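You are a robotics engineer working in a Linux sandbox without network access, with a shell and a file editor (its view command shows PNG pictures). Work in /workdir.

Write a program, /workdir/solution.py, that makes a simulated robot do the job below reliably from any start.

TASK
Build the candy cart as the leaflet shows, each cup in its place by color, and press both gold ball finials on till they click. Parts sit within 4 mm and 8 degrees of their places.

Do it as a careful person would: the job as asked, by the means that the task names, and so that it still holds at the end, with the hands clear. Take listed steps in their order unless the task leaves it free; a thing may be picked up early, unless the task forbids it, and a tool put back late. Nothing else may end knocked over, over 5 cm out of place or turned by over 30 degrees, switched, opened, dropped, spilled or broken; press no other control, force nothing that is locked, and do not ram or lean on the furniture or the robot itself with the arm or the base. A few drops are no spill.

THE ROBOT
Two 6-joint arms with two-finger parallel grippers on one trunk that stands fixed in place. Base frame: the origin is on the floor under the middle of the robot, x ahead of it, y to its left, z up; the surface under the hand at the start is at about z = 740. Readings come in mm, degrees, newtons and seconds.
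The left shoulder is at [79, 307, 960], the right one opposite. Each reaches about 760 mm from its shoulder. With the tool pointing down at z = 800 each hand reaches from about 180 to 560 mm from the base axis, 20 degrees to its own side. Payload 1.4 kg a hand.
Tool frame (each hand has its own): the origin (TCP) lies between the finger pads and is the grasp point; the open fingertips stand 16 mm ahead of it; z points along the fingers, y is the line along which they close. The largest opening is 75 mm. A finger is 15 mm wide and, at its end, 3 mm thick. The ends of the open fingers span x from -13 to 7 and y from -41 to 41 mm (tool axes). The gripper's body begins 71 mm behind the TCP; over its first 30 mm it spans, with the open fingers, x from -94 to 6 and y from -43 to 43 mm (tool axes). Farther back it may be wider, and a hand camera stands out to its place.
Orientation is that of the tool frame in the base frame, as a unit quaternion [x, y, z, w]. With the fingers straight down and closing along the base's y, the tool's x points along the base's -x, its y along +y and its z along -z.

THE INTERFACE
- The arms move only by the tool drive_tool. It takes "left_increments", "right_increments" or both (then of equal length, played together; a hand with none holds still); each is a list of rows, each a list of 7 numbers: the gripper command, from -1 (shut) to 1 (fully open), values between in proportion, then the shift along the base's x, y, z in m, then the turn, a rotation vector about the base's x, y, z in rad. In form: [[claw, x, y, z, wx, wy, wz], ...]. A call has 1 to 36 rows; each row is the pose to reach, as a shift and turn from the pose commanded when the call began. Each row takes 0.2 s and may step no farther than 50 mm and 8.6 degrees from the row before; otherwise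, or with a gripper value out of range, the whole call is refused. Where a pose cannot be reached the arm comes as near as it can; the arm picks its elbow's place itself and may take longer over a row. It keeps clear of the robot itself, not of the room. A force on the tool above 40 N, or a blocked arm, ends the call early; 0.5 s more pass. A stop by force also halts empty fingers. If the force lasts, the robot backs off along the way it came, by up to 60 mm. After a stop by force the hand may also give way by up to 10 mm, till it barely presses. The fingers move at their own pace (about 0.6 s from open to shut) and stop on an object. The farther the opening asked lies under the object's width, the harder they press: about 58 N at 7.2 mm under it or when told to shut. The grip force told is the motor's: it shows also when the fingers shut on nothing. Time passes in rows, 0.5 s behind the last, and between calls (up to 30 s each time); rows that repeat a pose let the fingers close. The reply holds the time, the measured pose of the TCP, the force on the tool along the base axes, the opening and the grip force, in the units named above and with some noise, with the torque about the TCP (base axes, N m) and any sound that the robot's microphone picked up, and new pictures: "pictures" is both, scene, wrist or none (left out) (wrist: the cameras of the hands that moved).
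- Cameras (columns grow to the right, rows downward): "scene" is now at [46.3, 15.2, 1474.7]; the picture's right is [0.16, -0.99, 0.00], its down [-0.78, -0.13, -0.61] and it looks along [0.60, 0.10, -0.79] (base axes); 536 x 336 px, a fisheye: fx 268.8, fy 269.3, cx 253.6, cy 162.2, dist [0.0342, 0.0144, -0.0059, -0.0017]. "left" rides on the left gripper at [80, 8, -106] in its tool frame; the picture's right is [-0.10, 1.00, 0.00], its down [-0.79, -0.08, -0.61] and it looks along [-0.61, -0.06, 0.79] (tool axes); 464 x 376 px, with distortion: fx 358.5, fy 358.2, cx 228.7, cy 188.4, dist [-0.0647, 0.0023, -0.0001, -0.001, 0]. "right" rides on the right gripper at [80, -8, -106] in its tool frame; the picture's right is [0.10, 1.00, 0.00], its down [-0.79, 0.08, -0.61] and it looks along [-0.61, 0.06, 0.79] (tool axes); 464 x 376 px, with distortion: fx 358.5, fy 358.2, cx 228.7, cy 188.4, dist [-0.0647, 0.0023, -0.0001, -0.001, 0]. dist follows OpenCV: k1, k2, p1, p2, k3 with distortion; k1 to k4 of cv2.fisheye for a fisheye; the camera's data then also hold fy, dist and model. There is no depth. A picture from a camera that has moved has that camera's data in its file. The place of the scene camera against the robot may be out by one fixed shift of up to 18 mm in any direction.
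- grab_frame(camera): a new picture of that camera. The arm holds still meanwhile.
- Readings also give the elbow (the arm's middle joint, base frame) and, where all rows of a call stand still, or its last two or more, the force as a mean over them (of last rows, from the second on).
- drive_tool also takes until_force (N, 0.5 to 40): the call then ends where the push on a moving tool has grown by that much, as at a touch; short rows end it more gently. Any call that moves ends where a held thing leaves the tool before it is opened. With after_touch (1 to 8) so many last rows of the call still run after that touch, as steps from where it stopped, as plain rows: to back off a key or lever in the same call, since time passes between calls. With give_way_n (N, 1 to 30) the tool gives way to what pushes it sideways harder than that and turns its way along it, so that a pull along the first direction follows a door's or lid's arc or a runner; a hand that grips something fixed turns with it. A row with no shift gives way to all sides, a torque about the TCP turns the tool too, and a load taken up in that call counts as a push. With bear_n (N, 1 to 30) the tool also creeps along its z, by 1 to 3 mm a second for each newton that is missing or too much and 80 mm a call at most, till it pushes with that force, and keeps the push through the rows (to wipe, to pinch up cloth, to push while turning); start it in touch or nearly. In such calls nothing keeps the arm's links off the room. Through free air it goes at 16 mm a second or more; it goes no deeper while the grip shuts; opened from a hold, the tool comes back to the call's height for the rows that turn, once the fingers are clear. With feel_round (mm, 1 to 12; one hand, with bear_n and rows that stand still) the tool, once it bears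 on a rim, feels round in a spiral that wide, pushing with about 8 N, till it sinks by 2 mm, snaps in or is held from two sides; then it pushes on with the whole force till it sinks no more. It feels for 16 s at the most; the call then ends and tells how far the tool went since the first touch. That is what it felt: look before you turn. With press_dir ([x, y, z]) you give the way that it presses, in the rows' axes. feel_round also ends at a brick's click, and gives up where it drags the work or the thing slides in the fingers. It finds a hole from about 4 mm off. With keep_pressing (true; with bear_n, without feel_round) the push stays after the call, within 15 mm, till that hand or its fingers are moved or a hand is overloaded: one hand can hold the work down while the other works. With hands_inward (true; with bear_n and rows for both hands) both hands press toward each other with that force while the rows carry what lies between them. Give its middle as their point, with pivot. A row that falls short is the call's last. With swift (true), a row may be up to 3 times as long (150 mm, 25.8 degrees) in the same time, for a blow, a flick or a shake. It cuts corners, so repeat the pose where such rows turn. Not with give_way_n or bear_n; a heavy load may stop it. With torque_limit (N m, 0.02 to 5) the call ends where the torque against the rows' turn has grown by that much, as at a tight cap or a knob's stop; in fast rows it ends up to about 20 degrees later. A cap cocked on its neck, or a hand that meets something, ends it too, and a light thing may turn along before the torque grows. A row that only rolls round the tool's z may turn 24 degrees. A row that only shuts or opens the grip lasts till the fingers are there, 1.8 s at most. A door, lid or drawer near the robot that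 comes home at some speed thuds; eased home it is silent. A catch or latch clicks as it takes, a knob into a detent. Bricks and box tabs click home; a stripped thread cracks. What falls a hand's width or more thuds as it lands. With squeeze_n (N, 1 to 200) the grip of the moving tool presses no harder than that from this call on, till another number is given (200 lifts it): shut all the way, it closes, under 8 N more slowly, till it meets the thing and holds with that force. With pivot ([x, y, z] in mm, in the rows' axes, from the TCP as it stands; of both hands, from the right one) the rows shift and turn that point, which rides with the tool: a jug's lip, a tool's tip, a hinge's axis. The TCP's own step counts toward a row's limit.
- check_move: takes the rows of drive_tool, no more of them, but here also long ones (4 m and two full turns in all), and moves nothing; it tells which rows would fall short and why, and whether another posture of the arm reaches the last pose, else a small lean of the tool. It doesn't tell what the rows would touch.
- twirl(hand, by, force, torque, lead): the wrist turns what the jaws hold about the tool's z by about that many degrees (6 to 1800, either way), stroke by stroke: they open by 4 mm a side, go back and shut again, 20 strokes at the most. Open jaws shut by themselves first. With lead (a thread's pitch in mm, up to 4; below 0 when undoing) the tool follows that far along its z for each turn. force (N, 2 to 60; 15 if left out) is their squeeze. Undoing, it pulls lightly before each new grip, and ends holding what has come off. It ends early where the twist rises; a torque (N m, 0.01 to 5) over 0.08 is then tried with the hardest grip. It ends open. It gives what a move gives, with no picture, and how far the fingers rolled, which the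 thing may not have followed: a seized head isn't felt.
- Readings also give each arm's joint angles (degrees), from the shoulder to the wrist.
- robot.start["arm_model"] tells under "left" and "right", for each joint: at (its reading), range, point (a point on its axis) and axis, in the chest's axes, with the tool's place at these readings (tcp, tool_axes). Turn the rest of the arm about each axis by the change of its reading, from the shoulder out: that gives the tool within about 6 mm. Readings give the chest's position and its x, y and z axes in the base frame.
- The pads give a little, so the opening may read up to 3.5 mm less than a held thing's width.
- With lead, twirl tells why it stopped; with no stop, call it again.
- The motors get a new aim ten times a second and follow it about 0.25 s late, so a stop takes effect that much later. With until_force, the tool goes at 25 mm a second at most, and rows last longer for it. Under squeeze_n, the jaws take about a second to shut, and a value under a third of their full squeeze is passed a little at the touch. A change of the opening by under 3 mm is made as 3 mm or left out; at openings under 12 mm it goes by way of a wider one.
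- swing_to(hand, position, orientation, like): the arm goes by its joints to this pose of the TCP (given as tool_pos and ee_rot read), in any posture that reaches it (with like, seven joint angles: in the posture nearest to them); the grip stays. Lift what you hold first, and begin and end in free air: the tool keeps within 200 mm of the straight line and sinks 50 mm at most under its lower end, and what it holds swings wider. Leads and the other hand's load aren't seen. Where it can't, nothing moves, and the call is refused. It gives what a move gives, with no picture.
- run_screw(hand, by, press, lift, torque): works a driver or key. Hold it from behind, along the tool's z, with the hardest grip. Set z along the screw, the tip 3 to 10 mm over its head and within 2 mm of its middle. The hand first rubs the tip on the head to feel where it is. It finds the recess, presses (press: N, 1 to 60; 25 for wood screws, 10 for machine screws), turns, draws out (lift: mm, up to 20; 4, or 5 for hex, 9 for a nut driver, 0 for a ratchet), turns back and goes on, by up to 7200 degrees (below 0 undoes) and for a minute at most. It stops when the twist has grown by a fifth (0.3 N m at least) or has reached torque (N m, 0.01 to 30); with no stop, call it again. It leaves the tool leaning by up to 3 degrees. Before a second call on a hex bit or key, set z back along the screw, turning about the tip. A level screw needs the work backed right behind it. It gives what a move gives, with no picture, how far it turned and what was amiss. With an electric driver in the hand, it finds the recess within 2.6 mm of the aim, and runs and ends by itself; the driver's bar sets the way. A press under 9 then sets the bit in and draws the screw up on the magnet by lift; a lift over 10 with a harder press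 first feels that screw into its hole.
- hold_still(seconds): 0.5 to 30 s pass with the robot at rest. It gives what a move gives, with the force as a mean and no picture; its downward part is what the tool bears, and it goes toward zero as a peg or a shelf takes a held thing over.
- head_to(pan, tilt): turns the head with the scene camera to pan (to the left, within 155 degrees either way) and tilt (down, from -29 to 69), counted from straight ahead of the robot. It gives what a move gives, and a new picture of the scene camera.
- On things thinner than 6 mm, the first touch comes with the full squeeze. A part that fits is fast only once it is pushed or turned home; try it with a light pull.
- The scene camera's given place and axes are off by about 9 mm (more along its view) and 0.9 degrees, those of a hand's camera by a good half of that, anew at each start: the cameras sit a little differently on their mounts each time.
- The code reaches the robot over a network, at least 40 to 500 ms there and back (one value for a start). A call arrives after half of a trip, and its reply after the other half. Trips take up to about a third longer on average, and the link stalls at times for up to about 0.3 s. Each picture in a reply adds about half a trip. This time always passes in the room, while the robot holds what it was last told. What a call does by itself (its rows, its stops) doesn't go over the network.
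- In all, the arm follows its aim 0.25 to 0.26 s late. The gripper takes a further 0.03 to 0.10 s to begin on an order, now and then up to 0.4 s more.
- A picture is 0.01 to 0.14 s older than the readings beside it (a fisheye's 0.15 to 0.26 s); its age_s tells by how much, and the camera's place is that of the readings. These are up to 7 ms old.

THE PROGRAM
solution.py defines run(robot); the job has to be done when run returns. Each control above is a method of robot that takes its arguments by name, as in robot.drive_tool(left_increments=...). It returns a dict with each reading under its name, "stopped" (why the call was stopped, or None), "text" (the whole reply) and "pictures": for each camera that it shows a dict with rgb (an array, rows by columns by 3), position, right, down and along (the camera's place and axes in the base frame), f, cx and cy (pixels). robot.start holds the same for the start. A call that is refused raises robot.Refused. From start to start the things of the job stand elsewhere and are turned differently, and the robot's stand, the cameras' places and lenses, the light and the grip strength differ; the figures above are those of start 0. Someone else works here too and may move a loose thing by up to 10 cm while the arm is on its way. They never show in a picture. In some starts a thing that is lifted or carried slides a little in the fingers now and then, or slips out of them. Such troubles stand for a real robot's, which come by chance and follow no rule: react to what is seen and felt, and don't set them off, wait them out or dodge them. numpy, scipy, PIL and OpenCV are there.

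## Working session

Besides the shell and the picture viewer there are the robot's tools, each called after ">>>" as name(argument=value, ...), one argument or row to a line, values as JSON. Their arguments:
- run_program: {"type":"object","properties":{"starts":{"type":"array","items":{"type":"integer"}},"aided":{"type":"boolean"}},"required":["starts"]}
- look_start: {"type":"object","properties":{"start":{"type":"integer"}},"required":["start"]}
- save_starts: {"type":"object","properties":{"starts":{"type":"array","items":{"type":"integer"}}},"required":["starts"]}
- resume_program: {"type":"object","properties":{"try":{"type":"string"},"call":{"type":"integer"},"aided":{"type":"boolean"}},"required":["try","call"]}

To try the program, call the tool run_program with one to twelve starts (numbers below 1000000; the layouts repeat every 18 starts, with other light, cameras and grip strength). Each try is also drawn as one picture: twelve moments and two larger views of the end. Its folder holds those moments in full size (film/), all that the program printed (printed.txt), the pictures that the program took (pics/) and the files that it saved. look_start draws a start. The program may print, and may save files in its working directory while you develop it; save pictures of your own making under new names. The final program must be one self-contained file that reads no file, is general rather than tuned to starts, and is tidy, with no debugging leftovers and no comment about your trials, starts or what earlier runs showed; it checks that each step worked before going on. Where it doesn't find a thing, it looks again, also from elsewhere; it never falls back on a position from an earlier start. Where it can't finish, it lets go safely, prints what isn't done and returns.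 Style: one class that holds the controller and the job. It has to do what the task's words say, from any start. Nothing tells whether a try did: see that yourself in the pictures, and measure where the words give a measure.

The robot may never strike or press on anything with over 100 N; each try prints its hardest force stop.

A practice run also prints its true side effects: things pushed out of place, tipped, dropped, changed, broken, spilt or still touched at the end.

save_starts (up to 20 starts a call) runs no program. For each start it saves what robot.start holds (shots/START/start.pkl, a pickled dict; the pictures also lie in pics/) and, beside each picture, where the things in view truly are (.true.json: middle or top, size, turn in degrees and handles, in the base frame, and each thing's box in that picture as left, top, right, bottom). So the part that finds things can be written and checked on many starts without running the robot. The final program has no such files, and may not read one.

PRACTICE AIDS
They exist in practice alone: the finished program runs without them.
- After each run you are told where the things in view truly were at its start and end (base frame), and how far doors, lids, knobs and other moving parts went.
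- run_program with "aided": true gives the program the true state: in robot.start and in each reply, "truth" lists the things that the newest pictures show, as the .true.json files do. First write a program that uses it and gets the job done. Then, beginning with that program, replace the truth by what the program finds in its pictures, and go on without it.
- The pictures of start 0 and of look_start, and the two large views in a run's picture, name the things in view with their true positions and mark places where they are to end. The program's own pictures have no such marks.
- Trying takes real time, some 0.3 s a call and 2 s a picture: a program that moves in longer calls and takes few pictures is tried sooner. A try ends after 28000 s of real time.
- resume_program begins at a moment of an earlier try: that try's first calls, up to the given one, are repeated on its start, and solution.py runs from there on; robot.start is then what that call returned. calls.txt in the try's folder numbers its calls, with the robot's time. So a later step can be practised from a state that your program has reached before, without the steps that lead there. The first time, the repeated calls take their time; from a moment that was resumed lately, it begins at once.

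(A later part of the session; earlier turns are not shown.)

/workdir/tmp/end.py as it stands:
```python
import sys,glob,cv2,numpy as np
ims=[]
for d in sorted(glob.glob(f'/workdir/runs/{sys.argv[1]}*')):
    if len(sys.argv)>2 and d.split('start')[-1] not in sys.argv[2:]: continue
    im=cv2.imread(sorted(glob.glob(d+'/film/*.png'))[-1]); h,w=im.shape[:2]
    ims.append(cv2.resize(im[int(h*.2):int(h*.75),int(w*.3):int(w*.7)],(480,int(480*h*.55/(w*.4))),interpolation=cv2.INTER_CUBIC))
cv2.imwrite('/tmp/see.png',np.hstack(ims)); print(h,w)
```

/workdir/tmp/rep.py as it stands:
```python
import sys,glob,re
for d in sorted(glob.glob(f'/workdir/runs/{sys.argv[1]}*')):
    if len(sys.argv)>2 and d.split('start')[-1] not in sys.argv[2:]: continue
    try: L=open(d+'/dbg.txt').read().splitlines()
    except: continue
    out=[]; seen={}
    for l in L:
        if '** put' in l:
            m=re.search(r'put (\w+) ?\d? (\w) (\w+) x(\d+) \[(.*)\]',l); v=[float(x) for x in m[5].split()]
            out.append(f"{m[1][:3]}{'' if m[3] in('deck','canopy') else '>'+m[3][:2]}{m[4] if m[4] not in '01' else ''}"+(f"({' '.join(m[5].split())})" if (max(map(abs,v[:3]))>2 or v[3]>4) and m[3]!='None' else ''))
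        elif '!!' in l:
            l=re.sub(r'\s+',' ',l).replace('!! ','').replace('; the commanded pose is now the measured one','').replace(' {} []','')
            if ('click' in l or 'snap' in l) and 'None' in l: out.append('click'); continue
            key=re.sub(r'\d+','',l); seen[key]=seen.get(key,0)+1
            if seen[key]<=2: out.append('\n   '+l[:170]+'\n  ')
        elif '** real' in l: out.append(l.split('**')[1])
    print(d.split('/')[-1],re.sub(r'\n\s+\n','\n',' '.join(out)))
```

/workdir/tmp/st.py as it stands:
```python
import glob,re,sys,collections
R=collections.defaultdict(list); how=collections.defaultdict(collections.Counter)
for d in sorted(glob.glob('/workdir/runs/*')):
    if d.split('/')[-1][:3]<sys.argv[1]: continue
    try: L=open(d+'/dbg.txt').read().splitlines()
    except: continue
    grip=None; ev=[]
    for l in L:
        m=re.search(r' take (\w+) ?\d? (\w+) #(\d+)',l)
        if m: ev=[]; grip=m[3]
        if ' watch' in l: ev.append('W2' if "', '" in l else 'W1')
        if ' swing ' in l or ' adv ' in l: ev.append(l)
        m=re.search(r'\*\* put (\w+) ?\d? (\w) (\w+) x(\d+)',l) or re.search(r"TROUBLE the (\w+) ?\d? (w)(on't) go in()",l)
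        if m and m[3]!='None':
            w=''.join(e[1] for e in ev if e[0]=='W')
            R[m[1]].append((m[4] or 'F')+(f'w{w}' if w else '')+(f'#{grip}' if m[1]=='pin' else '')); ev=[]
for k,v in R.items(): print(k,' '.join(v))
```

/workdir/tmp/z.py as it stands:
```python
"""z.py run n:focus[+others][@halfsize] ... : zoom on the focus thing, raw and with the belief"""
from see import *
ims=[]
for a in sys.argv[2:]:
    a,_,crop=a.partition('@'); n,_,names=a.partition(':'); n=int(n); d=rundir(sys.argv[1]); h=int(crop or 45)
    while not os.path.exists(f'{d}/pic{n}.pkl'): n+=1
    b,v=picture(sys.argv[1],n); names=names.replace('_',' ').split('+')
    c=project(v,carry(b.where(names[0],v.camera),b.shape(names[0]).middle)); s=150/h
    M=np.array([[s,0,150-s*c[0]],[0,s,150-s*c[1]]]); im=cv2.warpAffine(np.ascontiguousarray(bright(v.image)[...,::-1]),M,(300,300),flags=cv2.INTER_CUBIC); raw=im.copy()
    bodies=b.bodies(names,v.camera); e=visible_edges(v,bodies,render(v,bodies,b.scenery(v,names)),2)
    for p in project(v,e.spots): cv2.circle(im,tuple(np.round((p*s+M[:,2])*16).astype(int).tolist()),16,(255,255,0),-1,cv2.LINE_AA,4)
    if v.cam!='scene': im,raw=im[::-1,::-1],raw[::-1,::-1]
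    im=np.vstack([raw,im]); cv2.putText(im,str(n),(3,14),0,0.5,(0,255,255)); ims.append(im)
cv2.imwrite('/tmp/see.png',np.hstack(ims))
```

>>> run_program(
  starts=[66,67,68,69,70,71],
)

```text
start 66: the program ran to its end; ended at 1169 s after 691 calls; force stops 0; side effects: none; picture: runs/036_start66/film.png
truly, at the start (base frame, mm): plywood cart deck middle [538.0, -17.0, 784.0], turned 69.0 degrees; pink cart wheel middle [395.0, 307.0, 791.0], turned -90.0 degrees; gold axle pin middle [445.0, -233.0, 754.0], turned 140.0 degrees; white scalloped rail middle [455.0, 255.0, 765.0], turned -90.0 degrees; white cart upright middle [580.0, 300.0, 817.0], turned -90.0 degrees; pink cart wheel middle [395.0, 203.0, 791.0], turned -90.0 degrees; gold axle pin middle [330.0, -339.0, 754.0], turned -137.0 degrees; white scalloped rail middle [515.0, 255.0, 765.0], turned -90.0 degrees; white cart upright middle [580.0, 210.0, 817.0], turned -90.0 degrees; teal candy cup middle [453.0, -341.0, 757.0], turned 77.0 degrees; orange candy cup middle [516.0, -475.0, 757.0], turned -173.0 degrees; purple candy cup middle [371.0, -136.0, 757.0], turned -112.0 degrees; striped canopy middle [615.0, -337.0, 759.0], turned -89.0 degrees; candy chalkboard middle [385.0, -287.0, 784.0], turned -90.0 degrees; cart handle middle [375.0, 20.0, 761.0], turned 0.0 degrees; gold ball finial middle [394.0, -359.0, 751.0], turned 34.0 degrees
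truly, at the end (base frame, mm): plywood cart deck middle [528.0, -42.0, 784.0], turned 165.0 degrees; pink cart wheel middle [462.0, -84.0, 786.0], turned -15.0 degrees; white scalloped rail middle [515.0, 1.0, 812.0], turned -15.0 degrees; white cart upright middle [413.0, -12.0, 864.0], turned -105.0 degrees; pink cart wheel middle [491.0, 27.0, 786.0], turned -15.0 degrees; white scalloped rail middle [496.0, -74.0, 812.0], turned -15.0 degrees; white cart upright middle [598.0, -60.0, 864.0], turned -105.0 degrees; teal candy cup middle [558.0, -50.0, 817.0], turned 126.0 degrees; orange candy cup middle [506.0, -35.0, 817.0], turned -144.0 degrees; purple candy cup middle [453.0, -23.0, 817.0], turned 128.0 degrees; striped canopy middle [506.0, -36.0, 920.0], turned -15.0 degrees; candy chalkboard middle [506.0, -36.0, 965.0], turned 165.0 degrees; cart handle middle [642.0, -72.0, 818.0], turned -15.0 degrees; gold ball finial middle [413.0, -12.0, 935.0], turned 141.0 degrees; gold ball finial middle [598.0, -60.0, 935.0], turned -24.0 degrees; white balloon collar middle [430.0, 645.0, 749.0], turned -90.0 degrees
The cart is built.

start 67: the program ran to its end; ended at 1494 s after 976 calls; force stops 0; side effects: none; picture: runs/036_start67/film.png
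truly, at the start (base frame, mm): plywood cart deck middle [455.0, 129.0, 784.0], turned -2.0 degrees; pink cart wheel middle [295.0, 407.0, 791.0], turned -90.0 degrees; gold axle pin middle [249.0, -288.0, 754.0], turned 105.0 degrees; white scalloped rail middle [355.0, 355.0, 765.0], turned -90.0 degrees; white cart upright middle [480.0, 400.0, 817.0], turned -90.0 degrees; pink cart wheel middle [295.0, 303.0, 791.0], turned -90.0 degrees; gold axle pin middle [538.0, -7.0, 754.0], turned 117.0 degrees; white scalloped rail middle [415.0, 355.0, 765.0], turned -90.0 degrees; white cart upright middle [480.0, 310.0, 817.0], turned -90.0 degrees; teal candy cup middle [348.0, -242.0, 757.0], turned 60.0 degrees; orange candy cup middle [310.0, -327.0, 757.0], turned 157.0 degrees; purple candy cup middle [469.0, -29.0, 757.0], turned 77.0 degrees; striped canopy middle [518.0, -316.0, 759.0], turned 85.0 degrees; candy chalkboard middle [285.0, -187.0, 784.0], turned -90.0 degrees; cart handle middle [275.0, 120.0, 761.0], turned 0.0 degrees; gold ball finial middle [346.0, -159.0, 751.0], turned -98.0 degrees
truly, at the end (base frame, mm): plywood cart deck middle [452.0, 135.0, 784.0], turned -165.0 degrees; pink cart wheel middle [416.0, 66.0, 786.0], turned -165.0 degrees; white scalloped rail middle [420.0, 167.0, 812.0], turned -165.0 degrees; white cart upright middle [338.0, 104.0, 864.0], turned 105.0 degrees; pink cart wheel middle [386.0, 176.0, 786.0], turned 15.0 degrees; gold axle pin middle [382.0, 192.0, 794.0], turned 39.0 degrees; white scalloped rail middle [440.0, 91.0, 812.0], turned -165.0 degrees; white cart upright middle [521.0, 154.0, 864.0], turned -75.0 degrees; teal candy cup middle [481.0, 144.0, 817.0], turned 51.0 degrees; orange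 candy cup middle [430.0, 129.0, 817.0], turned 140.0 degrees; purple candy cup middle [378.0, 114.0, 817.0], turned 96.0 degrees; striped canopy middle [429.0, 129.0, 920.0], turned 15.0 degrees; candy chalkboard middle [429.0, 130.0, 965.0], turned 15.0 degrees; cart handle middle [566.0, 166.0, 818.0], turned 15.0 degrees; gold ball finial middle [521.0, 154.0, 935.0], turned -53.0 degrees; gold ball finial middle [338.0, 104.0, 935.0], turned 167.0 degrees
the pin 1 won't go in
The cart is built.

start 68: the program ran to its end; ended at 1352 s after 740 calls; force stops 0; side effects: none; picture: runs/036_start68/film.png
truly, at the start (base frame, mm): plywood cart deck middle [459.0, -8.0, 784.0], turned -28.0 degrees; pink cart wheel middle [295.0, 307.0, 791.0], turned -90.0 degrees; gold axle pin middle [261.0, -67.0, 754.0], turned -44.0 degrees; white scalloped rail middle [355.0, 255.0, 765.0], turned -90.0 degrees; white cart upright middle [480.0, 300.0, 817.0], turned -90.0 degrees; pink cart wheel middle [295.0, 203.0, 791.0], turned -90.0 degrees; gold axle pin middle [324.0, -198.0, 746.0], turned 92.0 degrees; white scalloped rail middle [415.0, 255.0, 765.0], turned -90.0 degrees; white cart upright middle [480.0, 210.0, 817.0], turned -90.0 degrees; teal candy cup middle [448.0, -279.0, 757.0], turned -89.0 degrees; orange candy cup middle [379.0, -482.0, 757.0], turned -7.0 degrees; purple candy cup middle [430.0, -192.0, 757.0], turned 21.0 degrees; striped canopy middle [573.0, -428.0, 759.0], turned 157.0 degrees; candy chalkboard middle [285.0, -287.0, 784.0], turned -90.0 degrees; cart handle middle [275.0, 20.0, 761.0], turned 0.0 degrees; gold ball finial middle [319.0, -293.0, 751.0], turned 147.0 degrees
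truly, at the end (base frame, mm): plywood cart deck middle [447.0, -31.0, 784.0], turned 150.0 degrees; pink cart wheel middle [373.0, -54.0, 786.0], turned 150.0 degrees; gold axle pin middle [438.0, 59.0, 794.0], turned 119.0 degrees; white scalloped rail middle [447.0, 14.0, 812.0], turned -30.0 degrees; white cart upright middle [509.0, -67.0, 864.0], turned -120.0 degrees; pink cart wheel middle [430.0, 45.0, 786.0], turned -30.0 degrees; white scalloped rail middle [408.0, -53.0, 812.0], turned -30.0 degrees; white cart upright middle [346.0, 28.0, 864.0], turned -120.0 degrees; teal candy cup middle [474.0, -48.0, 817.0], turned -86.0 degrees; orange candy cup middle [428.0, -19.0, 817.0], turned 11.0 degrees; purple candy cup middle [380.0, 8.0, 817.0], turned -6.0 degrees; striped canopy middle [427.0, -20.0, 921.0], turned 150.0 degrees; candy chalkboard middle [427.0, -20.0, 965.0], turned -30.0 degrees; cart handle middle [549.0, -90.0, 818.0], turned -30.0 degrees; gold ball finial middle [346.0, 28.0, 935.0], turned -49.0 degrees; gold ball finial middle [509.0, -67.0, 935.0], turned 1.0 degrees
the pin 2 is nowhere to be seen
the pin 2 is nowhere to be seen
the pin 2 is nowhere to be seen
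the pin 2 is nowhere to be seen
the pin 2 isn't where it was
the canopy isn't where it was
The cart is built.

start 69: the program ran to its end; ended at 1991 s after 1082 calls; force stops 0; side effects: none; picture: runs/036_start69/film.png
truly, at the start (base frame, mm): plywood cart deck middle [550.0, 145.0, 784.0], turned 86.0 degrees; pink cart wheel middle [395.0, 457.0, 791.0], turned -90.0 degrees; gold axle pin middle [427.0, 160.0, 754.0], turned 104.0 degrees; white scalloped rail middle [455.0, 405.0, 765.0], turned -90.0 degrees; white cart upright middle [580.0, 450.0, 817.0], turned -90.0 degrees; pink cart wheel middle [395.0, 353.0, 791.0], turned -90.0 degrees; gold axle pin middle [414.0, 28.0, 754.0], turned -23.0 degrees; white scalloped rail middle [515.0, 405.0, 765.0], turned -90.0 degrees; white cart upright middle [580.0, 360.0, 817.0], turned -90.0 degrees; teal candy cup middle [500.0, -210.0, 757.0], turned -106.0 degrees; orange candy cup middle [517.0, -311.0, 757.0], turned 18.0 degrees; purple candy cup middle [469.0, -106.0, 757.0], turned -141.0 degrees; striped canopy middle [654.0, -199.0, 759.0], turned -78.0 degrees; candy chalkboard middle [385.0, -137.0, 784.0], turned -90.0 degrees; cart handle middle [375.0, 170.0, 761.0], turned 0.0 degrees; gold ball finial middle [354.0, -187.0, 751.0], turned -169.0 degrees
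truly, at the end (base frame, mm): plywood cart deck middle [528.0, 50.0, 784.0], turned 142.0 degrees; pink cart wheel middle [451.0, 38.0, 786.0], turned 142.0 degrees; gold axle pin middle [531.0, 140.0, 794.0], turned 80.0 degrees; white scalloped rail middle [535.0, 95.0, 812.0], turned 142.0 degrees; white cart upright middle [585.0, 6.0, 864.0], turned -129.0 degrees; pink cart wheel middle [522.0, 128.0, 786.0], turned -38.0 degrees; white scalloped rail middle [486.0, 34.0, 812.0], turned 142.0 degrees; white cart upright middle [436.0, 123.0, 864.0], turned -128.0 degrees; teal candy cup middle [553.0, 31.0, 817.0], turned -119.0 degrees; orange candy cup middle [511.0, 64.0, 817.0], turned 24.0 degrees; purple candy cup middle [469.0, 98.0, 817.0], turned -138.0 degrees; striped canopy middle [511.0, 65.0, 920.0], turned -38.0 degrees; candy chalkboard middle [511.0, 65.0, 965.0], turned -39.0 degrees; cart handle middle [621.0, -23.0, 818.0], turned -38.0 degrees; gold ball finial middle [436.0, 123.0, 935.0], turned 140.0 degrees; gold ball finial middle [585.0, 6.0, 935.0], turned 32.0 degrees
the pin 2 won't go in
the pin 2 isn't where it was
the orange isn't where it was
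The cart is built.

start 70: the program ran to its end; ended at 1484 s after 755 calls; force stops 0; side effects: none; picture: runs/036_start70/film.png
truly, at the start (base frame, mm): plywood cart deck middle [565.0, 97.0, 784.0], turned -15.0 degrees; pink cart wheel middle [395.0, 407.0, 791.0], turned -90.0 degrees; gold axle pin middle [502.0, -251.0, 754.0], turned -38.0 degrees; white scalloped rail middle [455.0, 355.0, 765.0], turned -90.0 degrees; white cart upright middle [580.0, 400.0, 817.0], turned -90.0 degrees; pink cart wheel middle [395.0, 303.0, 791.0], turned -90.0 degrees; gold axle pin middle [353.0, -163.0, 754.0], turned 65.0 degrees; white scalloped rail middle [515.0, 355.0, 765.0], turned -90.0 degrees; white cart upright middle [580.0, 310.0, 817.0], turned -90.0 degrees; teal candy cup middle [516.0, -168.0, 757.0], turned -87.0 degrees; orange candy cup middle [431.0, -391.0, 757.0], turned 105.0 degrees; purple candy cup middle [449.0, -137.0, 757.0], turned 69.0 degrees; striped canopy middle [612.0, -176.0, 759.0], turned 94.0 degrees; candy chalkboard middle [385.0, -187.0, 784.0], turned -90.0 degrees; cart handle middle [375.0, 120.0, 761.0], turned 0.0 degrees; gold ball finial middle [337.0, -248.0, 751.0], turned -102.0 degrees
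truly, at the end (base frame, mm): plywood cart deck middle [420.0, 30.0, 784.0], turned 19.0 degrees; pink cart wheel middle [452.0, 101.0, 786.0], turned 19.0 degrees; white scalloped rail middle [455.0, 1.0, 812.0], turned -161.0 degrees; white cart upright middle [532.0, 69.0, 864.0], turned -71.0 degrees; pink cart wheel middle [489.0, -7.0, 786.0], turned -161.0 degrees; gold axle pin middle [447.0, 116.0, 794.0], turned -14.0 degrees; white scalloped rail middle [430.0, 74.0, 812.0], turned -161.0 degrees; white cart upright middle [352.0, 6.0, 864.0], turned -71.0 degrees; teal candy cup middle [390.0, 20.0, 817.0], turned 6.0 degrees; orange candy cup middle [442.0, 39.0, 817.0], turned 115.0 degrees; purple candy cup middle [493.0, 56.0, 817.0], turned 101.0 degrees; striped canopy middle [442.0, 37.0, 920.0], turned -161.0 degrees; candy chalkboard middle [442.0, 37.0, 965.0], turned -161.0 degrees; cart handle middle [310.0, -9.0, 818.0], turned 19.0 degrees; gold ball finial middle [532.0, 69.0, 935.0], turned -130.0 degrees; gold ball finial middle [352.0, 6.0, 935.0], turned -95.0 degrees
The cart is built.

start 71: the program ran to its end; ended at 1270 s after 630 calls; force stops 0; side effects: none; picture: runs/036_start71/film.png
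truly, at the start (base frame, mm): plywood cart deck middle [375.0, 72.0, 784.0], turned 84.0 degrees; pink cart wheel middle [245.0, 357.0, 791.0], turned -90.0 degrees; gold axle pin middle [367.0, -258.0, 754.0], turned -11.0 degrees; white scalloped rail middle [305.0, 305.0, 765.0], turned -90.0 degrees; white cart upright middle [430.0, 350.0, 817.0], turned -90.0 degrees; pink cart wheel middle [245.0, 253.0, 791.0], turned -90.0 degrees; gold axle pin middle [243.0, -63.0, 754.0], turned -58.0 degrees; white scalloped rail middle [365.0, 305.0, 765.0], turned -90.0 degrees; white cart upright middle [430.0, 260.0, 817.0], turned -90.0 degrees; teal candy cup middle [311.0, -261.0, 757.0], turned 49.0 degrees; orange candy cup middle [353.0, -432.0, 757.0], turned 71.0 degrees; purple candy cup middle [350.0, -174.0, 757.0], turned -58.0 degrees; striped canopy middle [486.0, -278.0, 759.0], turned -99.0 degrees; candy chalkboard middle [235.0, -237.0, 784.0], turned -90.0 degrees; cart handle middle [225.0, 70.0, 761.0], turned 0.0 degrees; gold ball finial middle [279.0, -334.0, 751.0], turned -168.0 degrees
truly, at the end (base frame, mm): plywood cart deck middle [391.0, -11.0, 784.0], turned 163.0 degrees; pink cart wheel middle [357.0, 59.0, 786.0], turned 163.0 degrees; white scalloped rail middle [380.0, 33.0, 812.0], turned -17.0 degrees; white cart upright middle [278.0, 23.0, 864.0], turned 73.0 degrees; pink cart wheel middle [324.0, -50.0, 786.0], turned 164.0 degrees; white scalloped rail middle [358.0, -42.0, 812.0], turned -17.0 degrees; white cart upright middle [460.0, -31.0, 864.0], turned -106.0 degrees; teal candy cup middle [421.0, -19.0, 817.0], turned 109.0 degrees; orange candy cup middle [368.0, -4.0, 817.0], turned 58.0 degrees; purple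 candy cup middle [318.0, 12.0, 817.0], turned -26.0 degrees; striped canopy middle [369.0, -5.0, 920.0], turned 163.0 degrees; candy chalkboard middle [369.0, -4.0, 965.0], turned -17.0 degrees; cart handle middle [504.0, -45.0, 818.0], turned -16.0 degrees; gold ball finial middle [460.0, -31.0, 935.0], turned 146.0 degrees; gold ball finial middle [278.0, 23.0, 935.0], turned 90.0 degrees; white bearing disc middle [235.0, -695.0, 744.0], turned -90.0 degrees
The cart is built.
```

```bash
cd /workdir/tmp; export OMP_NUM_THREADS=1; python3 rep.py 036 | cut -c1-230; python3 end.py 036
```

```text
036_start66 dec>No whe2 whe pin pin3 han tea ora pur rai rai2 upr4 upr can click bal click bal boa  real 1600 cpu 246
036_start67 dec>No whe whe pin 
   [356] TROUBLE the pin 1 won't go in
   pin>No12 pin11 han tea ora pur rai rai2 upr2 upr can click bal click bal boa  real 2076 cpu 308
036_start68 
   [30] find pin 2 12 False [ 0. 0. 5000.] -> [ 0. 0. 5000.] [0. 0. 1.]
   [60] find pin 2 12 False [ 0. 0. 5000.] -> [ 0. 0. 5000.] [0. 0. 1.]
   [60] TROUBLE the pin 2 is nowhere to be seen
   [90] TROUBLE the pin 2 is nowhere to be seen
   [168] at pin 2 None [ 326.5 -199.5 754.5] x [ 1. -0. -0.] y [0. 1. 0.] z [ 0. -0. 1.]
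   dec>No whe 
   [225] find pin 2 2 False [ 326.7 -199.9 740. ] -> [ 326.7 -199.9 740. ] [ 0. -0. 1.]
   whe pin2 
   [291] TROUBLE the pin 2 isn't where it was
   [305] find pin 2 4 True [ 326.2 -200.3 740. ] -> [ 312.3 -198.2 746.3] [1. 0.1 0. ]
   [305] at pin 2 None [ 326.8 -197.4 746.3] x [-0.1 1. 0. ] y [-0. -0. 1.] z [1. 0.1 0. ]
   pin>No pin2 han tea ora pur rai rai upr upr 
   [574] TROUBLE the canopy isn't where it was
   [586] find canopy 3 True [ 574.3 -429.3 757.3] -> [ 622.8 -410. 757.3] [-0. 0. 1.]
   [586] at canopy None [ 622.8 -410. 759.5] x [-0.9 0.4 -0. ] y [-0.4 -0.9 0. ] z [-0. 0. 1.]
   can click bal click bal boa  real 1758 cpu 379
036_start69 dec>No whe2 whe2 pin2 
   [464] TROUBLE the pin 2 won't go in
   pin>No12 
   [489] find pin 2 4 True [414.6 28.5 740. ] -> [349.6 -10.3 746.3] [ 0.9 0.5 -0. ]
   [489] at pin 2 None [362.2 -3.1 746.3] x [-0.5 0.9 0. ] y [0. 0. 1.] z [ 0.9 0.5 -0. ]
   [508] TROUBLE the pin 2 isn't where it was
   pin>No 
   [531] at pin 2 None [360.8 -0.9 746.3] x [-0.5 0.9 0. ] y [-0. -0. 1.] z [0.9 0.5 0. ]
   pin han 
   [607] find orange 2 False [ 518.5 -311.2 740. ] -> [ 518.5 -311.2 740. ] [-0. 0. 1.]
   [610] find orange 2 False [ 518.5 -311.2 740. ] -> [ 518.5 -311.2 740. ] [-0. 0. 1.]
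   tea 
   [635] TROUBLE the orange isn't where it was
   [649] find orange 4 True [ 518.4 -311.2 740. ] -> [ 588.2 -374.2 740. ] [-0. 0. 1.]
   [649] at orange None [ 588.2 -374.2 757. ] x [1. 0. 0.] y [-0. 1. -0.] z [-0. 0. 1.]
   ora2 pur2 rai2 rai3 upr2 upr2 can click bal click bal boa  real 2757 cpu 558
036_start70 dec>No whe8 whe2 pin2 pin3 han tea ora 
   [459] find deck 2 False [442.4 37.7 805.2] -> [442.4 37.7 805.2] [-0. -0. 1.]
   pur rai rai upr2 upr can click bal click bal boa  real 1971 cpu 264
036_start71 dec>No whe2 whe pin2 pin han tea ora pur rai rai upr2 
   [424] None {'right hand out of reach, approached as far as the arm can': "row 26 (row 26: the arm would meet the robot's body; short by 37.0 mm and 4.0 degrees)"} []
   [425] None {'right hand out of reach, approached as far as the arm can': "row 2 (row 2: the arm would meet the robot's body; short by 12.0 mm and 6.0 degrees)"} []
   upr4 can2 click bal click bal boa  real 1766 cpu 292
400 640
```

View /tmp/see.png

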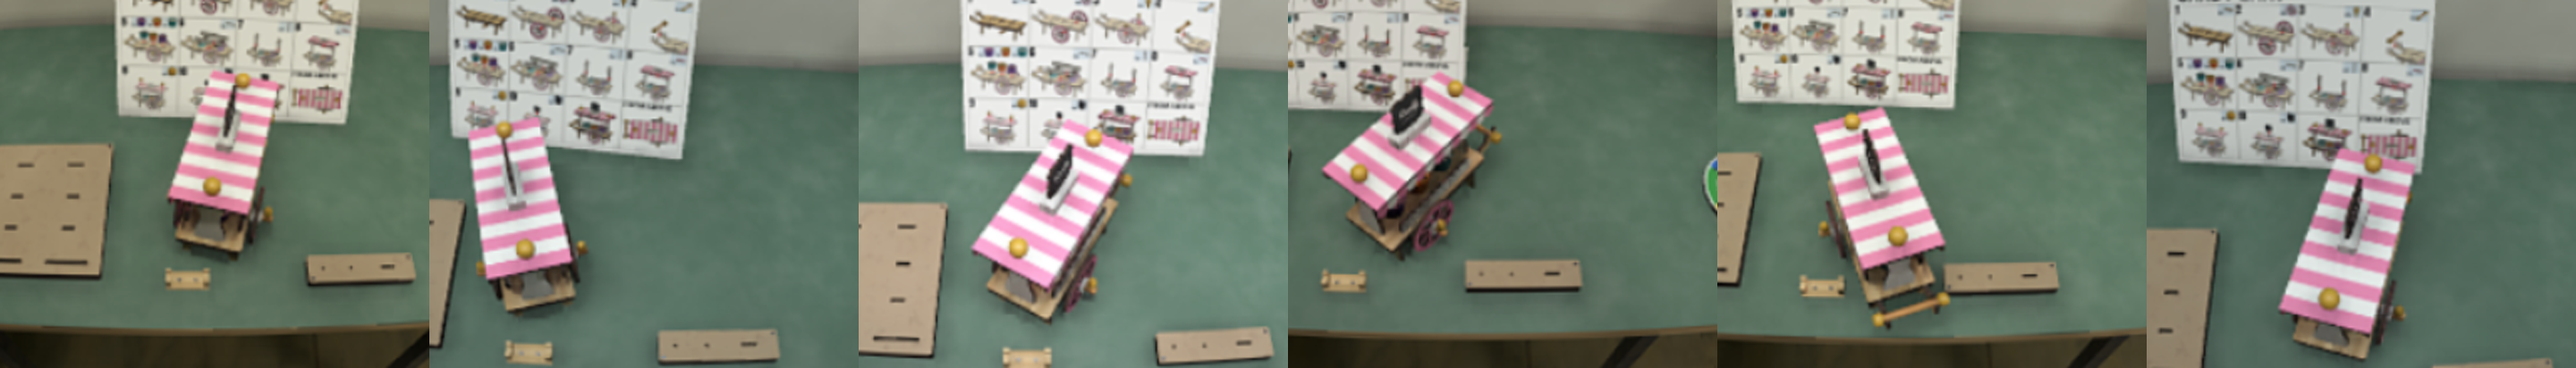

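```bash
cd /workdir/tmp; export OMP_NUM_THREADS=1; awk '/take pin 1/{c++} c==1' ../runs/036_start67/dbg.txt | grep -v "look" | cut -c1-150 | head -64
```

```text
[146]  take pin 1 right #0 w12.7 cost 2.6 tilt 30 at [ 248.9 -294.   767.4]
[160]   held 11.0 [-1.1 -0.  -1.7 -0.  -0.5 -0. ]
[172]   adv 7.3 [-0.  -0.  13.3  1.1] -> [-0.3 -0.1 11.6  0.5] 11.6
[180]   swing pin 1 1.8 1 [-0.4 -0.3 14.1  0.3] -> [ 1.4 -0.6 11.8  0.8]
[181]   adv 7.3 [ 1.4 -0.6 11.8  0.8] -> [ 1.2 -1.2 11.7  0.5] 11.7
[184]   watch ['right', 'left'] [191.9  36.6 905.9] [ 0.7  0.  -0.7]
[192]   swing pin 1 1.8 2 [-0.2  0.2 12.7  0. ] -> [ 0.8  0.3 11.2  0.2]
[195]   adv 7.3 [ 0.8  0.3 11.2  0.2] -> [ 1.9 -0.4 11.2  0.1] 11.2
[208]   swing pin 1 1.8 3 [-0.2  0.5 13.2  0.8] -> [ 0.8  0.8 11.7  0.5]
[211]   adv 7.3 [ 0.8  0.8 11.7  0.5] -> [ 2.5 -2.5 11.9  0.8] 11.9
[219]   swing pin 1 2.5 4 [-0.2  0.2 13.1  0.5] -> [ 2.5  0.6 11.1  0.4]
[222]   adv 7.3 [ 2.5  0.6 11.1  0.4] -> [ 0.5 -2.1 12.5  0.7] 12.5
[233]   adv 7.3 [-0.3  0.1 12.8  0.3] -> [ 1.  -0.3 11.4  0.4] 11.4
[236]   watch ['right', 'left'] [193.6  35.1 912.6] [ 0.7 -0.  -0.7]
[246]   swing pin 1 1.8 6 [-0.4  0.2 13.2  0.7] -> [ 1.6 -1.1 11.1  0.5]
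[249]   adv 7.3 [ 1.6 -1.1 11.1  0.5] -> [ 2.5 -0.7 11.7  0.4] 11.7
[260]   swing pin 1 3 7 [ 0.2  0.1 12.7  0.3] -> [ 0.8 -2.1 12.2  0.2]
[263]   adv 7.3 [ 0.8 -2.1 12.2  0.2] -> [ 1.8 -3.2 12.1  0.8] 12.1
[282]   swing pin 1 1.8 8 [-0.7 -0.1 13.3  0.4] -> [ 4.9 -0.5  9.6  1. ]
[285]   adv 7.3 [ 4.9 -0.5  9.6  1. ] -> [ 6.2 -1.4  9.6  1.3] 9.6
[288]   adv 2.3 [ 6.2 -1.4  9.6  1.3] -> [ 5.6 -1.7 10.4  0.9] 10.4
[291]   watch ['right', 'left'] [303.9  70.6 959. ] [ 0.3 -0.1 -0.9]
[313]   swing pin 1 2.5 9 [-0.1 -0.6 14.2  0.9] -> [ 5.8 -1.5  8.7  0.9]
[316]   adv 7.3 [ 5.8 -1.5  8.7  0.9] -> [ 3.6 -2.7 11.5  0.8] 11.5
[331]   swing pin 1 1.8 10 [-0.5 -0.3 13.7  0.4] -> [ 1.4 -0.8 11.6  0.5]
[334]   adv 7.3 [ 1.4 -0.8 11.6  0.5] -> [ 2.5 -1.9 12.1  0.6] 12.1
[352]   swing pin 1 3.5 11 [ 0.1  0.1 14.   0.6] -> [3.6 2.4 9.  0.4]
[355]   adv 7.3 [3.6 2.4 9.  0.4] -> [ 5.  -0.3 10.7  0.4] 10.7
[356] !! TROUBLE the pin 1 won't go in
[356] == step pin t=531
[365] ** put pin 1 r None x12 [0.4 1.  0.  0. ]
```

```bash
cd /workdir/tmp; export OMP_NUM_THREADS=1; awk '/take pin 1/{c++} c==1' ../runs/036_start67/dbg.txt | grep "look" | cut -c1-130 | head -24; python3 z.py 036_start67 165:pin_1+deck@60 175:pin_1+deck@60 185:pin_1+deck@60 186:pin_1+deck@40 193:pin_1+deck@60 194:pin_1+deck@40
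```

```text
[150]  look r pin 1:0.89/44/8/6.0
[153]  look r pin 1:0.87/45/0/0.2
[160]  look r pin 1:0.85/44/1/1.8 pin 1:0.85/44/0/1.9
[162]  look r deck:0.74/670/3/2.2 pin 1:0.75/43/0/0.7 pin 1:0.75/45/0/1.1
[164]  look r deck:0.75/502/10/1.8 pin 1:0.72/46/0/0.6 pin 1:0.73/43/0/0.6 handle:0.22/22/1/0.6
[169]  look r deck:0.74/506/4/1.1 pin 1:0.72/45/0/0.1 pin 1:0.71/43/0/0.8
[175]  look r deck:0.76/555/13/2.0 pin 1:0.73/44/0/0.9 pin 1:0.74/44/0/0.8
[185]  look r deck:0.77/488/3/1.0 pin 1:0.69/45/0/1.6 pin 1:0.65/48/0/1.4 handle:0.29/46/1/0.6
[186]  look l deck:0.71/476/5/3.8 pin 1:0.00/0/0/0.0 stand:0.07/57/6/1.8 rail 2:0.23/33/0/0.6
[188]  look r deck:0.77/505/1/0.5 pin 1:0.73/45/0/1.1 pin 1:0.64/50/1/4.3
[189]  look l deck:0.72/478/1/1.0 pin 1:0.00/0/0/0.0 stand:0.06/57/8/2.0 rail 2:0.22/36/0/0.2
[194]  look r deck:0.70/746/3/1.2 pin 1:0.68/44/0/0.1 pin 1:0.70/43/0/0.3
[195]  look l deck:0.72/464/1/1.1 pin 1:0.00/0/0/0.0 stand:0.01/52/0/0.3 rail 2:0.29/40/0/0.2
[198]  look r deck:0.75/529/1/0.5 pin 1:0.71/42/0/0.7 pin 1:0.69/46/0/1.1
[199]  look l deck:0.72/467/1/0.7 pin 1:0.00/0/0/0.0 stand:0.01/55/0/0.3
[202]  look r deck:0.75/539/1/0.5 pin 1:0.78/44/0/0.7 pin 1:0.75/42/0/0.9
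[203]  look l deck:0.72/473/0/0.9 pin 1:0.00/0/0/0.0 stand:0.01/57/0/0.5
[210]  look r deck:0.70/728/1/0.6 pin 1:0.74/46/0/1.0 pin 1:0.76/47/0/0.9
[211]  look l deck:0.71/473/1/1.4 pin 1:0.00/0/0/0.0 stand:0.01/54/0/0.0 rail 2:0.30/54/1/1.2
[214]  look r deck:0.75/530/5/1.3 pin 1:0.73/44/0/1.1 pin 1:0.71/46/0/1.1 handle:0.18/25/1/0.3
[215]  look l deck:0.72/475/2/1.9 pin 1:0.00/0/0/0.0 stand:0.01/55/0/0.2
[221]  look r deck:0.72/719/0/1.3 pin 1:0.74/43/0/0.1 pin 1:0.74/44/0/0.7
[222]  look l deck:0.72/465/0/1.1 pin 1:0.00/0/0/0.0 stand:0.01/54/0/0.1 rail 2:0.29/45/0/0.5
[225]  look r deck:0.75/533/1/0.7 pin 1:0.72/44/0/0.5 pin 1:0.68/45/0/1.0
```

View /tmp/see.png

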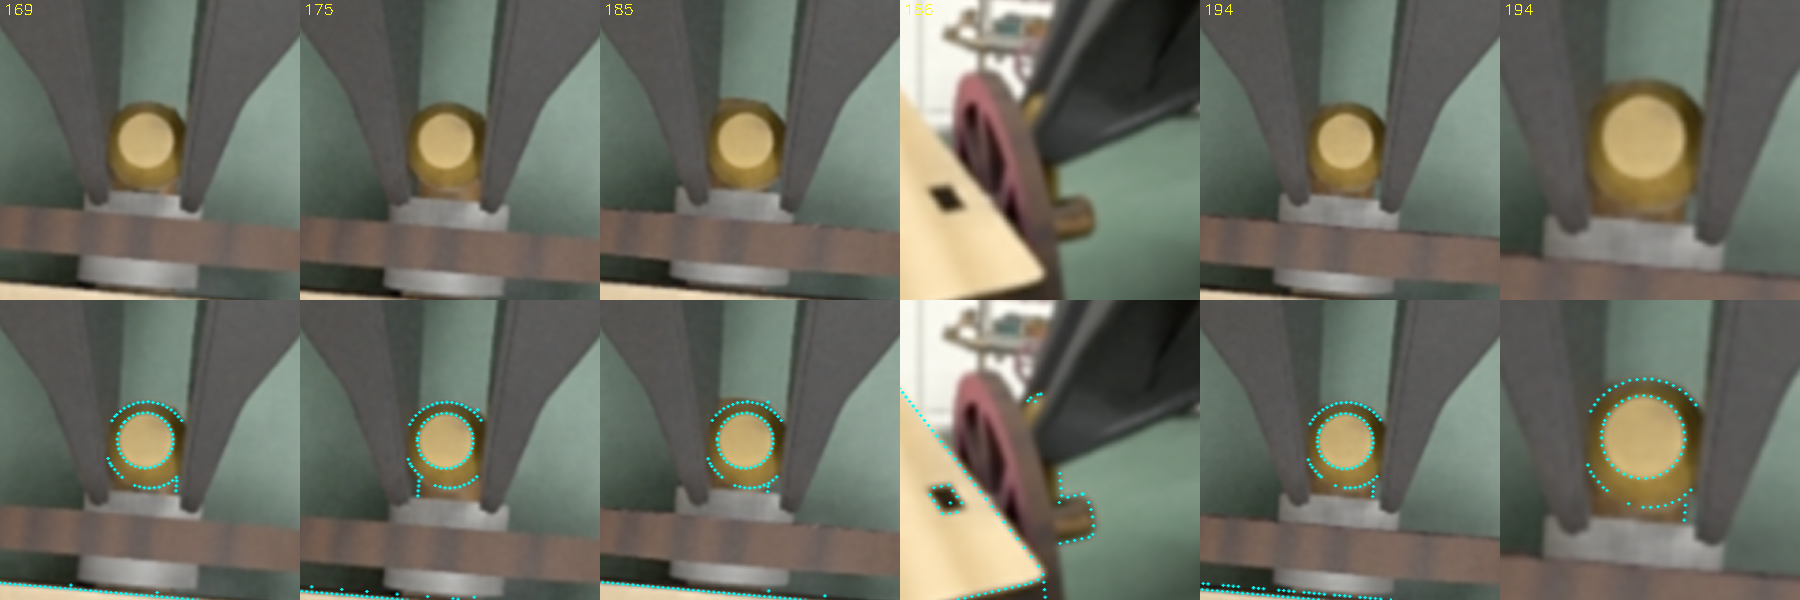

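```bash
cd /workdir/tmp; export OMP_NUM_THREADS=1; awk '/take pin 1/{c++} c==2' ../runs/036_start67/dbg.txt | grep -v "look" | cut -c1-120 | awk '/step handle/{exit} {print}' | (head -4; echo ...; tail -9); echo; awk '/take pin 2/{c++} c==1' ../runs/036_start69/dbg.txt | grep -v "look" | cut -c1-120 | head -32; python3 st.py 03 | tail -22
```

```text
[365]  take pin 1 right #0 w12.7 cost 2.5 tilt 30 at [ 248.8 -293.6  767.4]
[374]   held 11.0 [-0.6  0.  -0.7 -0.1 -0.6 -0. ]
[384]   adv 7.3 [-0.   0.2 13.9  0.1] -> [-0.2 -1.8 12.1  0.6] 12.1
[398]   swing pin 1 1.8 1 [ 0.3  0.6 12.6  0.8] -> [ 0.9 -1.7 12.8  0.2]
...

[181]  take pin 2 left #10 w12.7 cost 3.3 tilt 10 at [413.2  27.  771.9]
[196]   held 11.3 [-0.2  0.  -0.5  0.  -2.4 -0. ]
[216]   adv 7.3 [ 2.9 -0.9 13.5  2. ] -> [-2.7  0.6 11.   0.5] 11.0
[233]   swing pin 2 1.8 1 [-0.5 -0.4 13.3  0.5] -> [-3.5 -1.7  9.3  0.4]
[234]   adv 7.3 [-3.5 -1.7  9.3  0.4] -> [-3.7  1.3  9.   1.1] 9.0
[235]   adv 2.3 [-3.7  1.3  9.   1.1] -> [-3.6 -0.2  7.5  1.1] 7.5
[236]   adv -2.0 [-3.6 -0.2  7.5  1.1] -> [-4.5 -0.1  0.9  1.2] 0.9
[240]   watch ['left', 'right'] [ 396.1 -223.2  867.1] [ 0.2  0.8 -0.6]
[260]   swing pin 2 1.8 2 [ 0.3  0.1 14.5  1.1] -> [-2.   0.5 10.5  0.5]
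[263]   adv 7.3 [-2.   0.5 10.5  0.5] -> [-3.6  0.1 10.3  0.6] 10.3
[275]   swing pin 2 1.8 3 [-0.9  0.1 14.3  0.9] -> [-1.   0.2 10.6  0.8]
[278]   adv 7.3 [-1.   0.2 10.6  0.8] -> [-3.1  0.4 10.4  0.3] 10.4
[290]   swing pin 2 2.5 4 [-0.4  0.6 13.6  0.6] -> [ 0.5 -1.2  6.9  0.4]
[293]   adv 7.3 [ 0.5 -1.2  6.9  0.4] -> [-7.5 -0.6  4.9  0.4] 4.9
[296]   adv 2.3 [-7.5 -0.6  4.9  0.4] -> [-7.9 -0.8  0.9  1. ] 0.9
[314]   adv 7.3 [ 0.4  0.1 13.4  1. ] -> [-4.7 -0.9  9.7  0.6] 9.7
[317]   adv 2.3 [-4.7 -0.9  9.7  0.6] -> [-7.1  0.2  6.2  1.2] 6.2
[320]   adv -2.0 [-7.1  0.2  6.2  1.2] -> [-7.9  1.4  2.7  1.5] 2.7
[323]   adv -2.0 [-7.9  1.4  2.7  1.5] -> [-8.   0.6 -0.9  0.9] -0.9
[328]   watch ['left', 'right'] [ 389.5 -216.9  870.7] [ 0.2  0.8 -0.6]
[347]   swing pin 2 1.8 6 [-0.4 -0.3 13.2  0.6] -> [-1.5 -0.9 10.5  0.3]
[350]   adv 7.3 [-1.5 -0.9 10.5  0.3] -> [-6.  -0.5  8.5  0.9] 8.5
[353]   adv 2.3 [-6.  -0.5  8.5  0.9] -> [-7.8 -0.3  4.5  1.4] 4.5
[356]   adv -2.0 [-7.8 -0.3  4.5  1.4] -> [-8.   0.6  1.9  1.3] 1.9
[359]   adv -2.0 [-8.   0.6  1.9  1.3] -> [-8.1 -0.3 -1.1  0.6] -1.1
[373]   swing pin 2 3 7 [-2.2  0.4 13.7  0.8] -> [-3.7 -2.4  6.6  0.4]
[376]   adv 7.3 [-3.7 -2.4  6.6  0.4] -> [-7.2  0.4  6.4  1. ] 6.4
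[379]   adv 2.3 [-7.2  0.4  6.4  1. ] -> [-7.6  0.7  5.   1.2] 5.0
[382]   adv -2.0 [-7.6  0.7  5.   1.2] -> [-8.1  0.5  0.6  1.2] 0.6
[393]   swing pin 2 1.8 8 [-0.4 -0.2 13.8  0.8] -> [-0.7  0.4 11.4  0.5]
[396]   adv 7.3 [-0.7  0.4 11.4  0.5] -> [-4.5  0.8  9.9  0.5] 9.9
[399]   adv 2.3 [-4.5  0.8  9.9  0.5] -> [-7.9  1.   4.   1.3] 4.0
pin 14#None 13#None 13#None 17w2#None 13#None 13#None 1#10 3w2#7 1#0 1#0 1#7 1#11 1#7 Fw111#9 2#7 2#0 3w2#12 2#11 1#0 5w1#5 Fw111#9 3w1#9 2#3 1#13 2#7 1#0 1#8 2#13 1#0 7w22#7 2#11 1#7 2#1 2#8 2#7 2#0 1#0 1#13 2#9 1#7 1#1 3w2#7 1#1 1#8 1#8 3w2#7 1#7 Fw222#0 11w222#0 2#9 2#18 2#1 Fw222#10 1#15 2#0 3w2#1 2#9 1#7
teal 13 13 1 1 1 1 1 1 1 1 1 1 1 1 1 1 1 1 1 1 1 1 1 1 1
orange 13 13 1 1 1 1 1 1 1 1 1 1 2 1 1 1 1 1 2 1 1 1 2 1 1
rail 13 13 22w2 13 3w2 2 1 1 1 1 1 1 1 1 2 2 1 1 2 2 2 1 1 1 2 2 1 1 1 1 1 1 1 1 1 1 4w2 1 2 1 2 1 1 2 3w2 1 1 1 1
upright 13 13 13 17w2 1 2 2 1 1 3w2 1 2 1 3w2 1 2 1 1 1 1 1 1 2 2 2 1 2 2 3w2 1 4w2 1 1 2 2 3w2 3w2 4w2 1 2 1 1 1 2 2 2 1 2 4w1
wheel 1 1 1 1 1 1 1 1 1 1 2 2 1 1 1 1 1 2 1 1 2 1 7w22 3w2 7w22 1 2 1 1 2 1 1 1 1 1 1 1 3w2 2 2 1 1 1 1 1 2 2 8w22 2 2 1
handle 1 1 2 1 2 1 1 1 1 1 1 1 1 1 1 1 1 1 1 1 1 1 1 1
purple 1 1 1 1 1 1 1 1 1 1 1 1 1 1 1 1 1 1 1 1 2 1 1
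canopy Fw222 Fw222 Fw222 Fw222 1w2 1w2 2w2 1w2 1w2 1w2 1w2 1w2 1w2 2w2 1w2 1w2 2w2 1w2 1w2 1w2 1w2 1w2 1w2 2w2
ball 2 2 1 1 1 1 1 1 2 1 1 2 1 2 1 2 2 1 1 1 1 2 2 1 1 2 1 2 1 1 1 1 1 1 1 1 1 1 1 1
board 2 1 3w1 5w1 2 14 2 6 3w2 4w2 1 2 3w2 2 2 1 1 1 3w2 1 1 1 1 1 1
```

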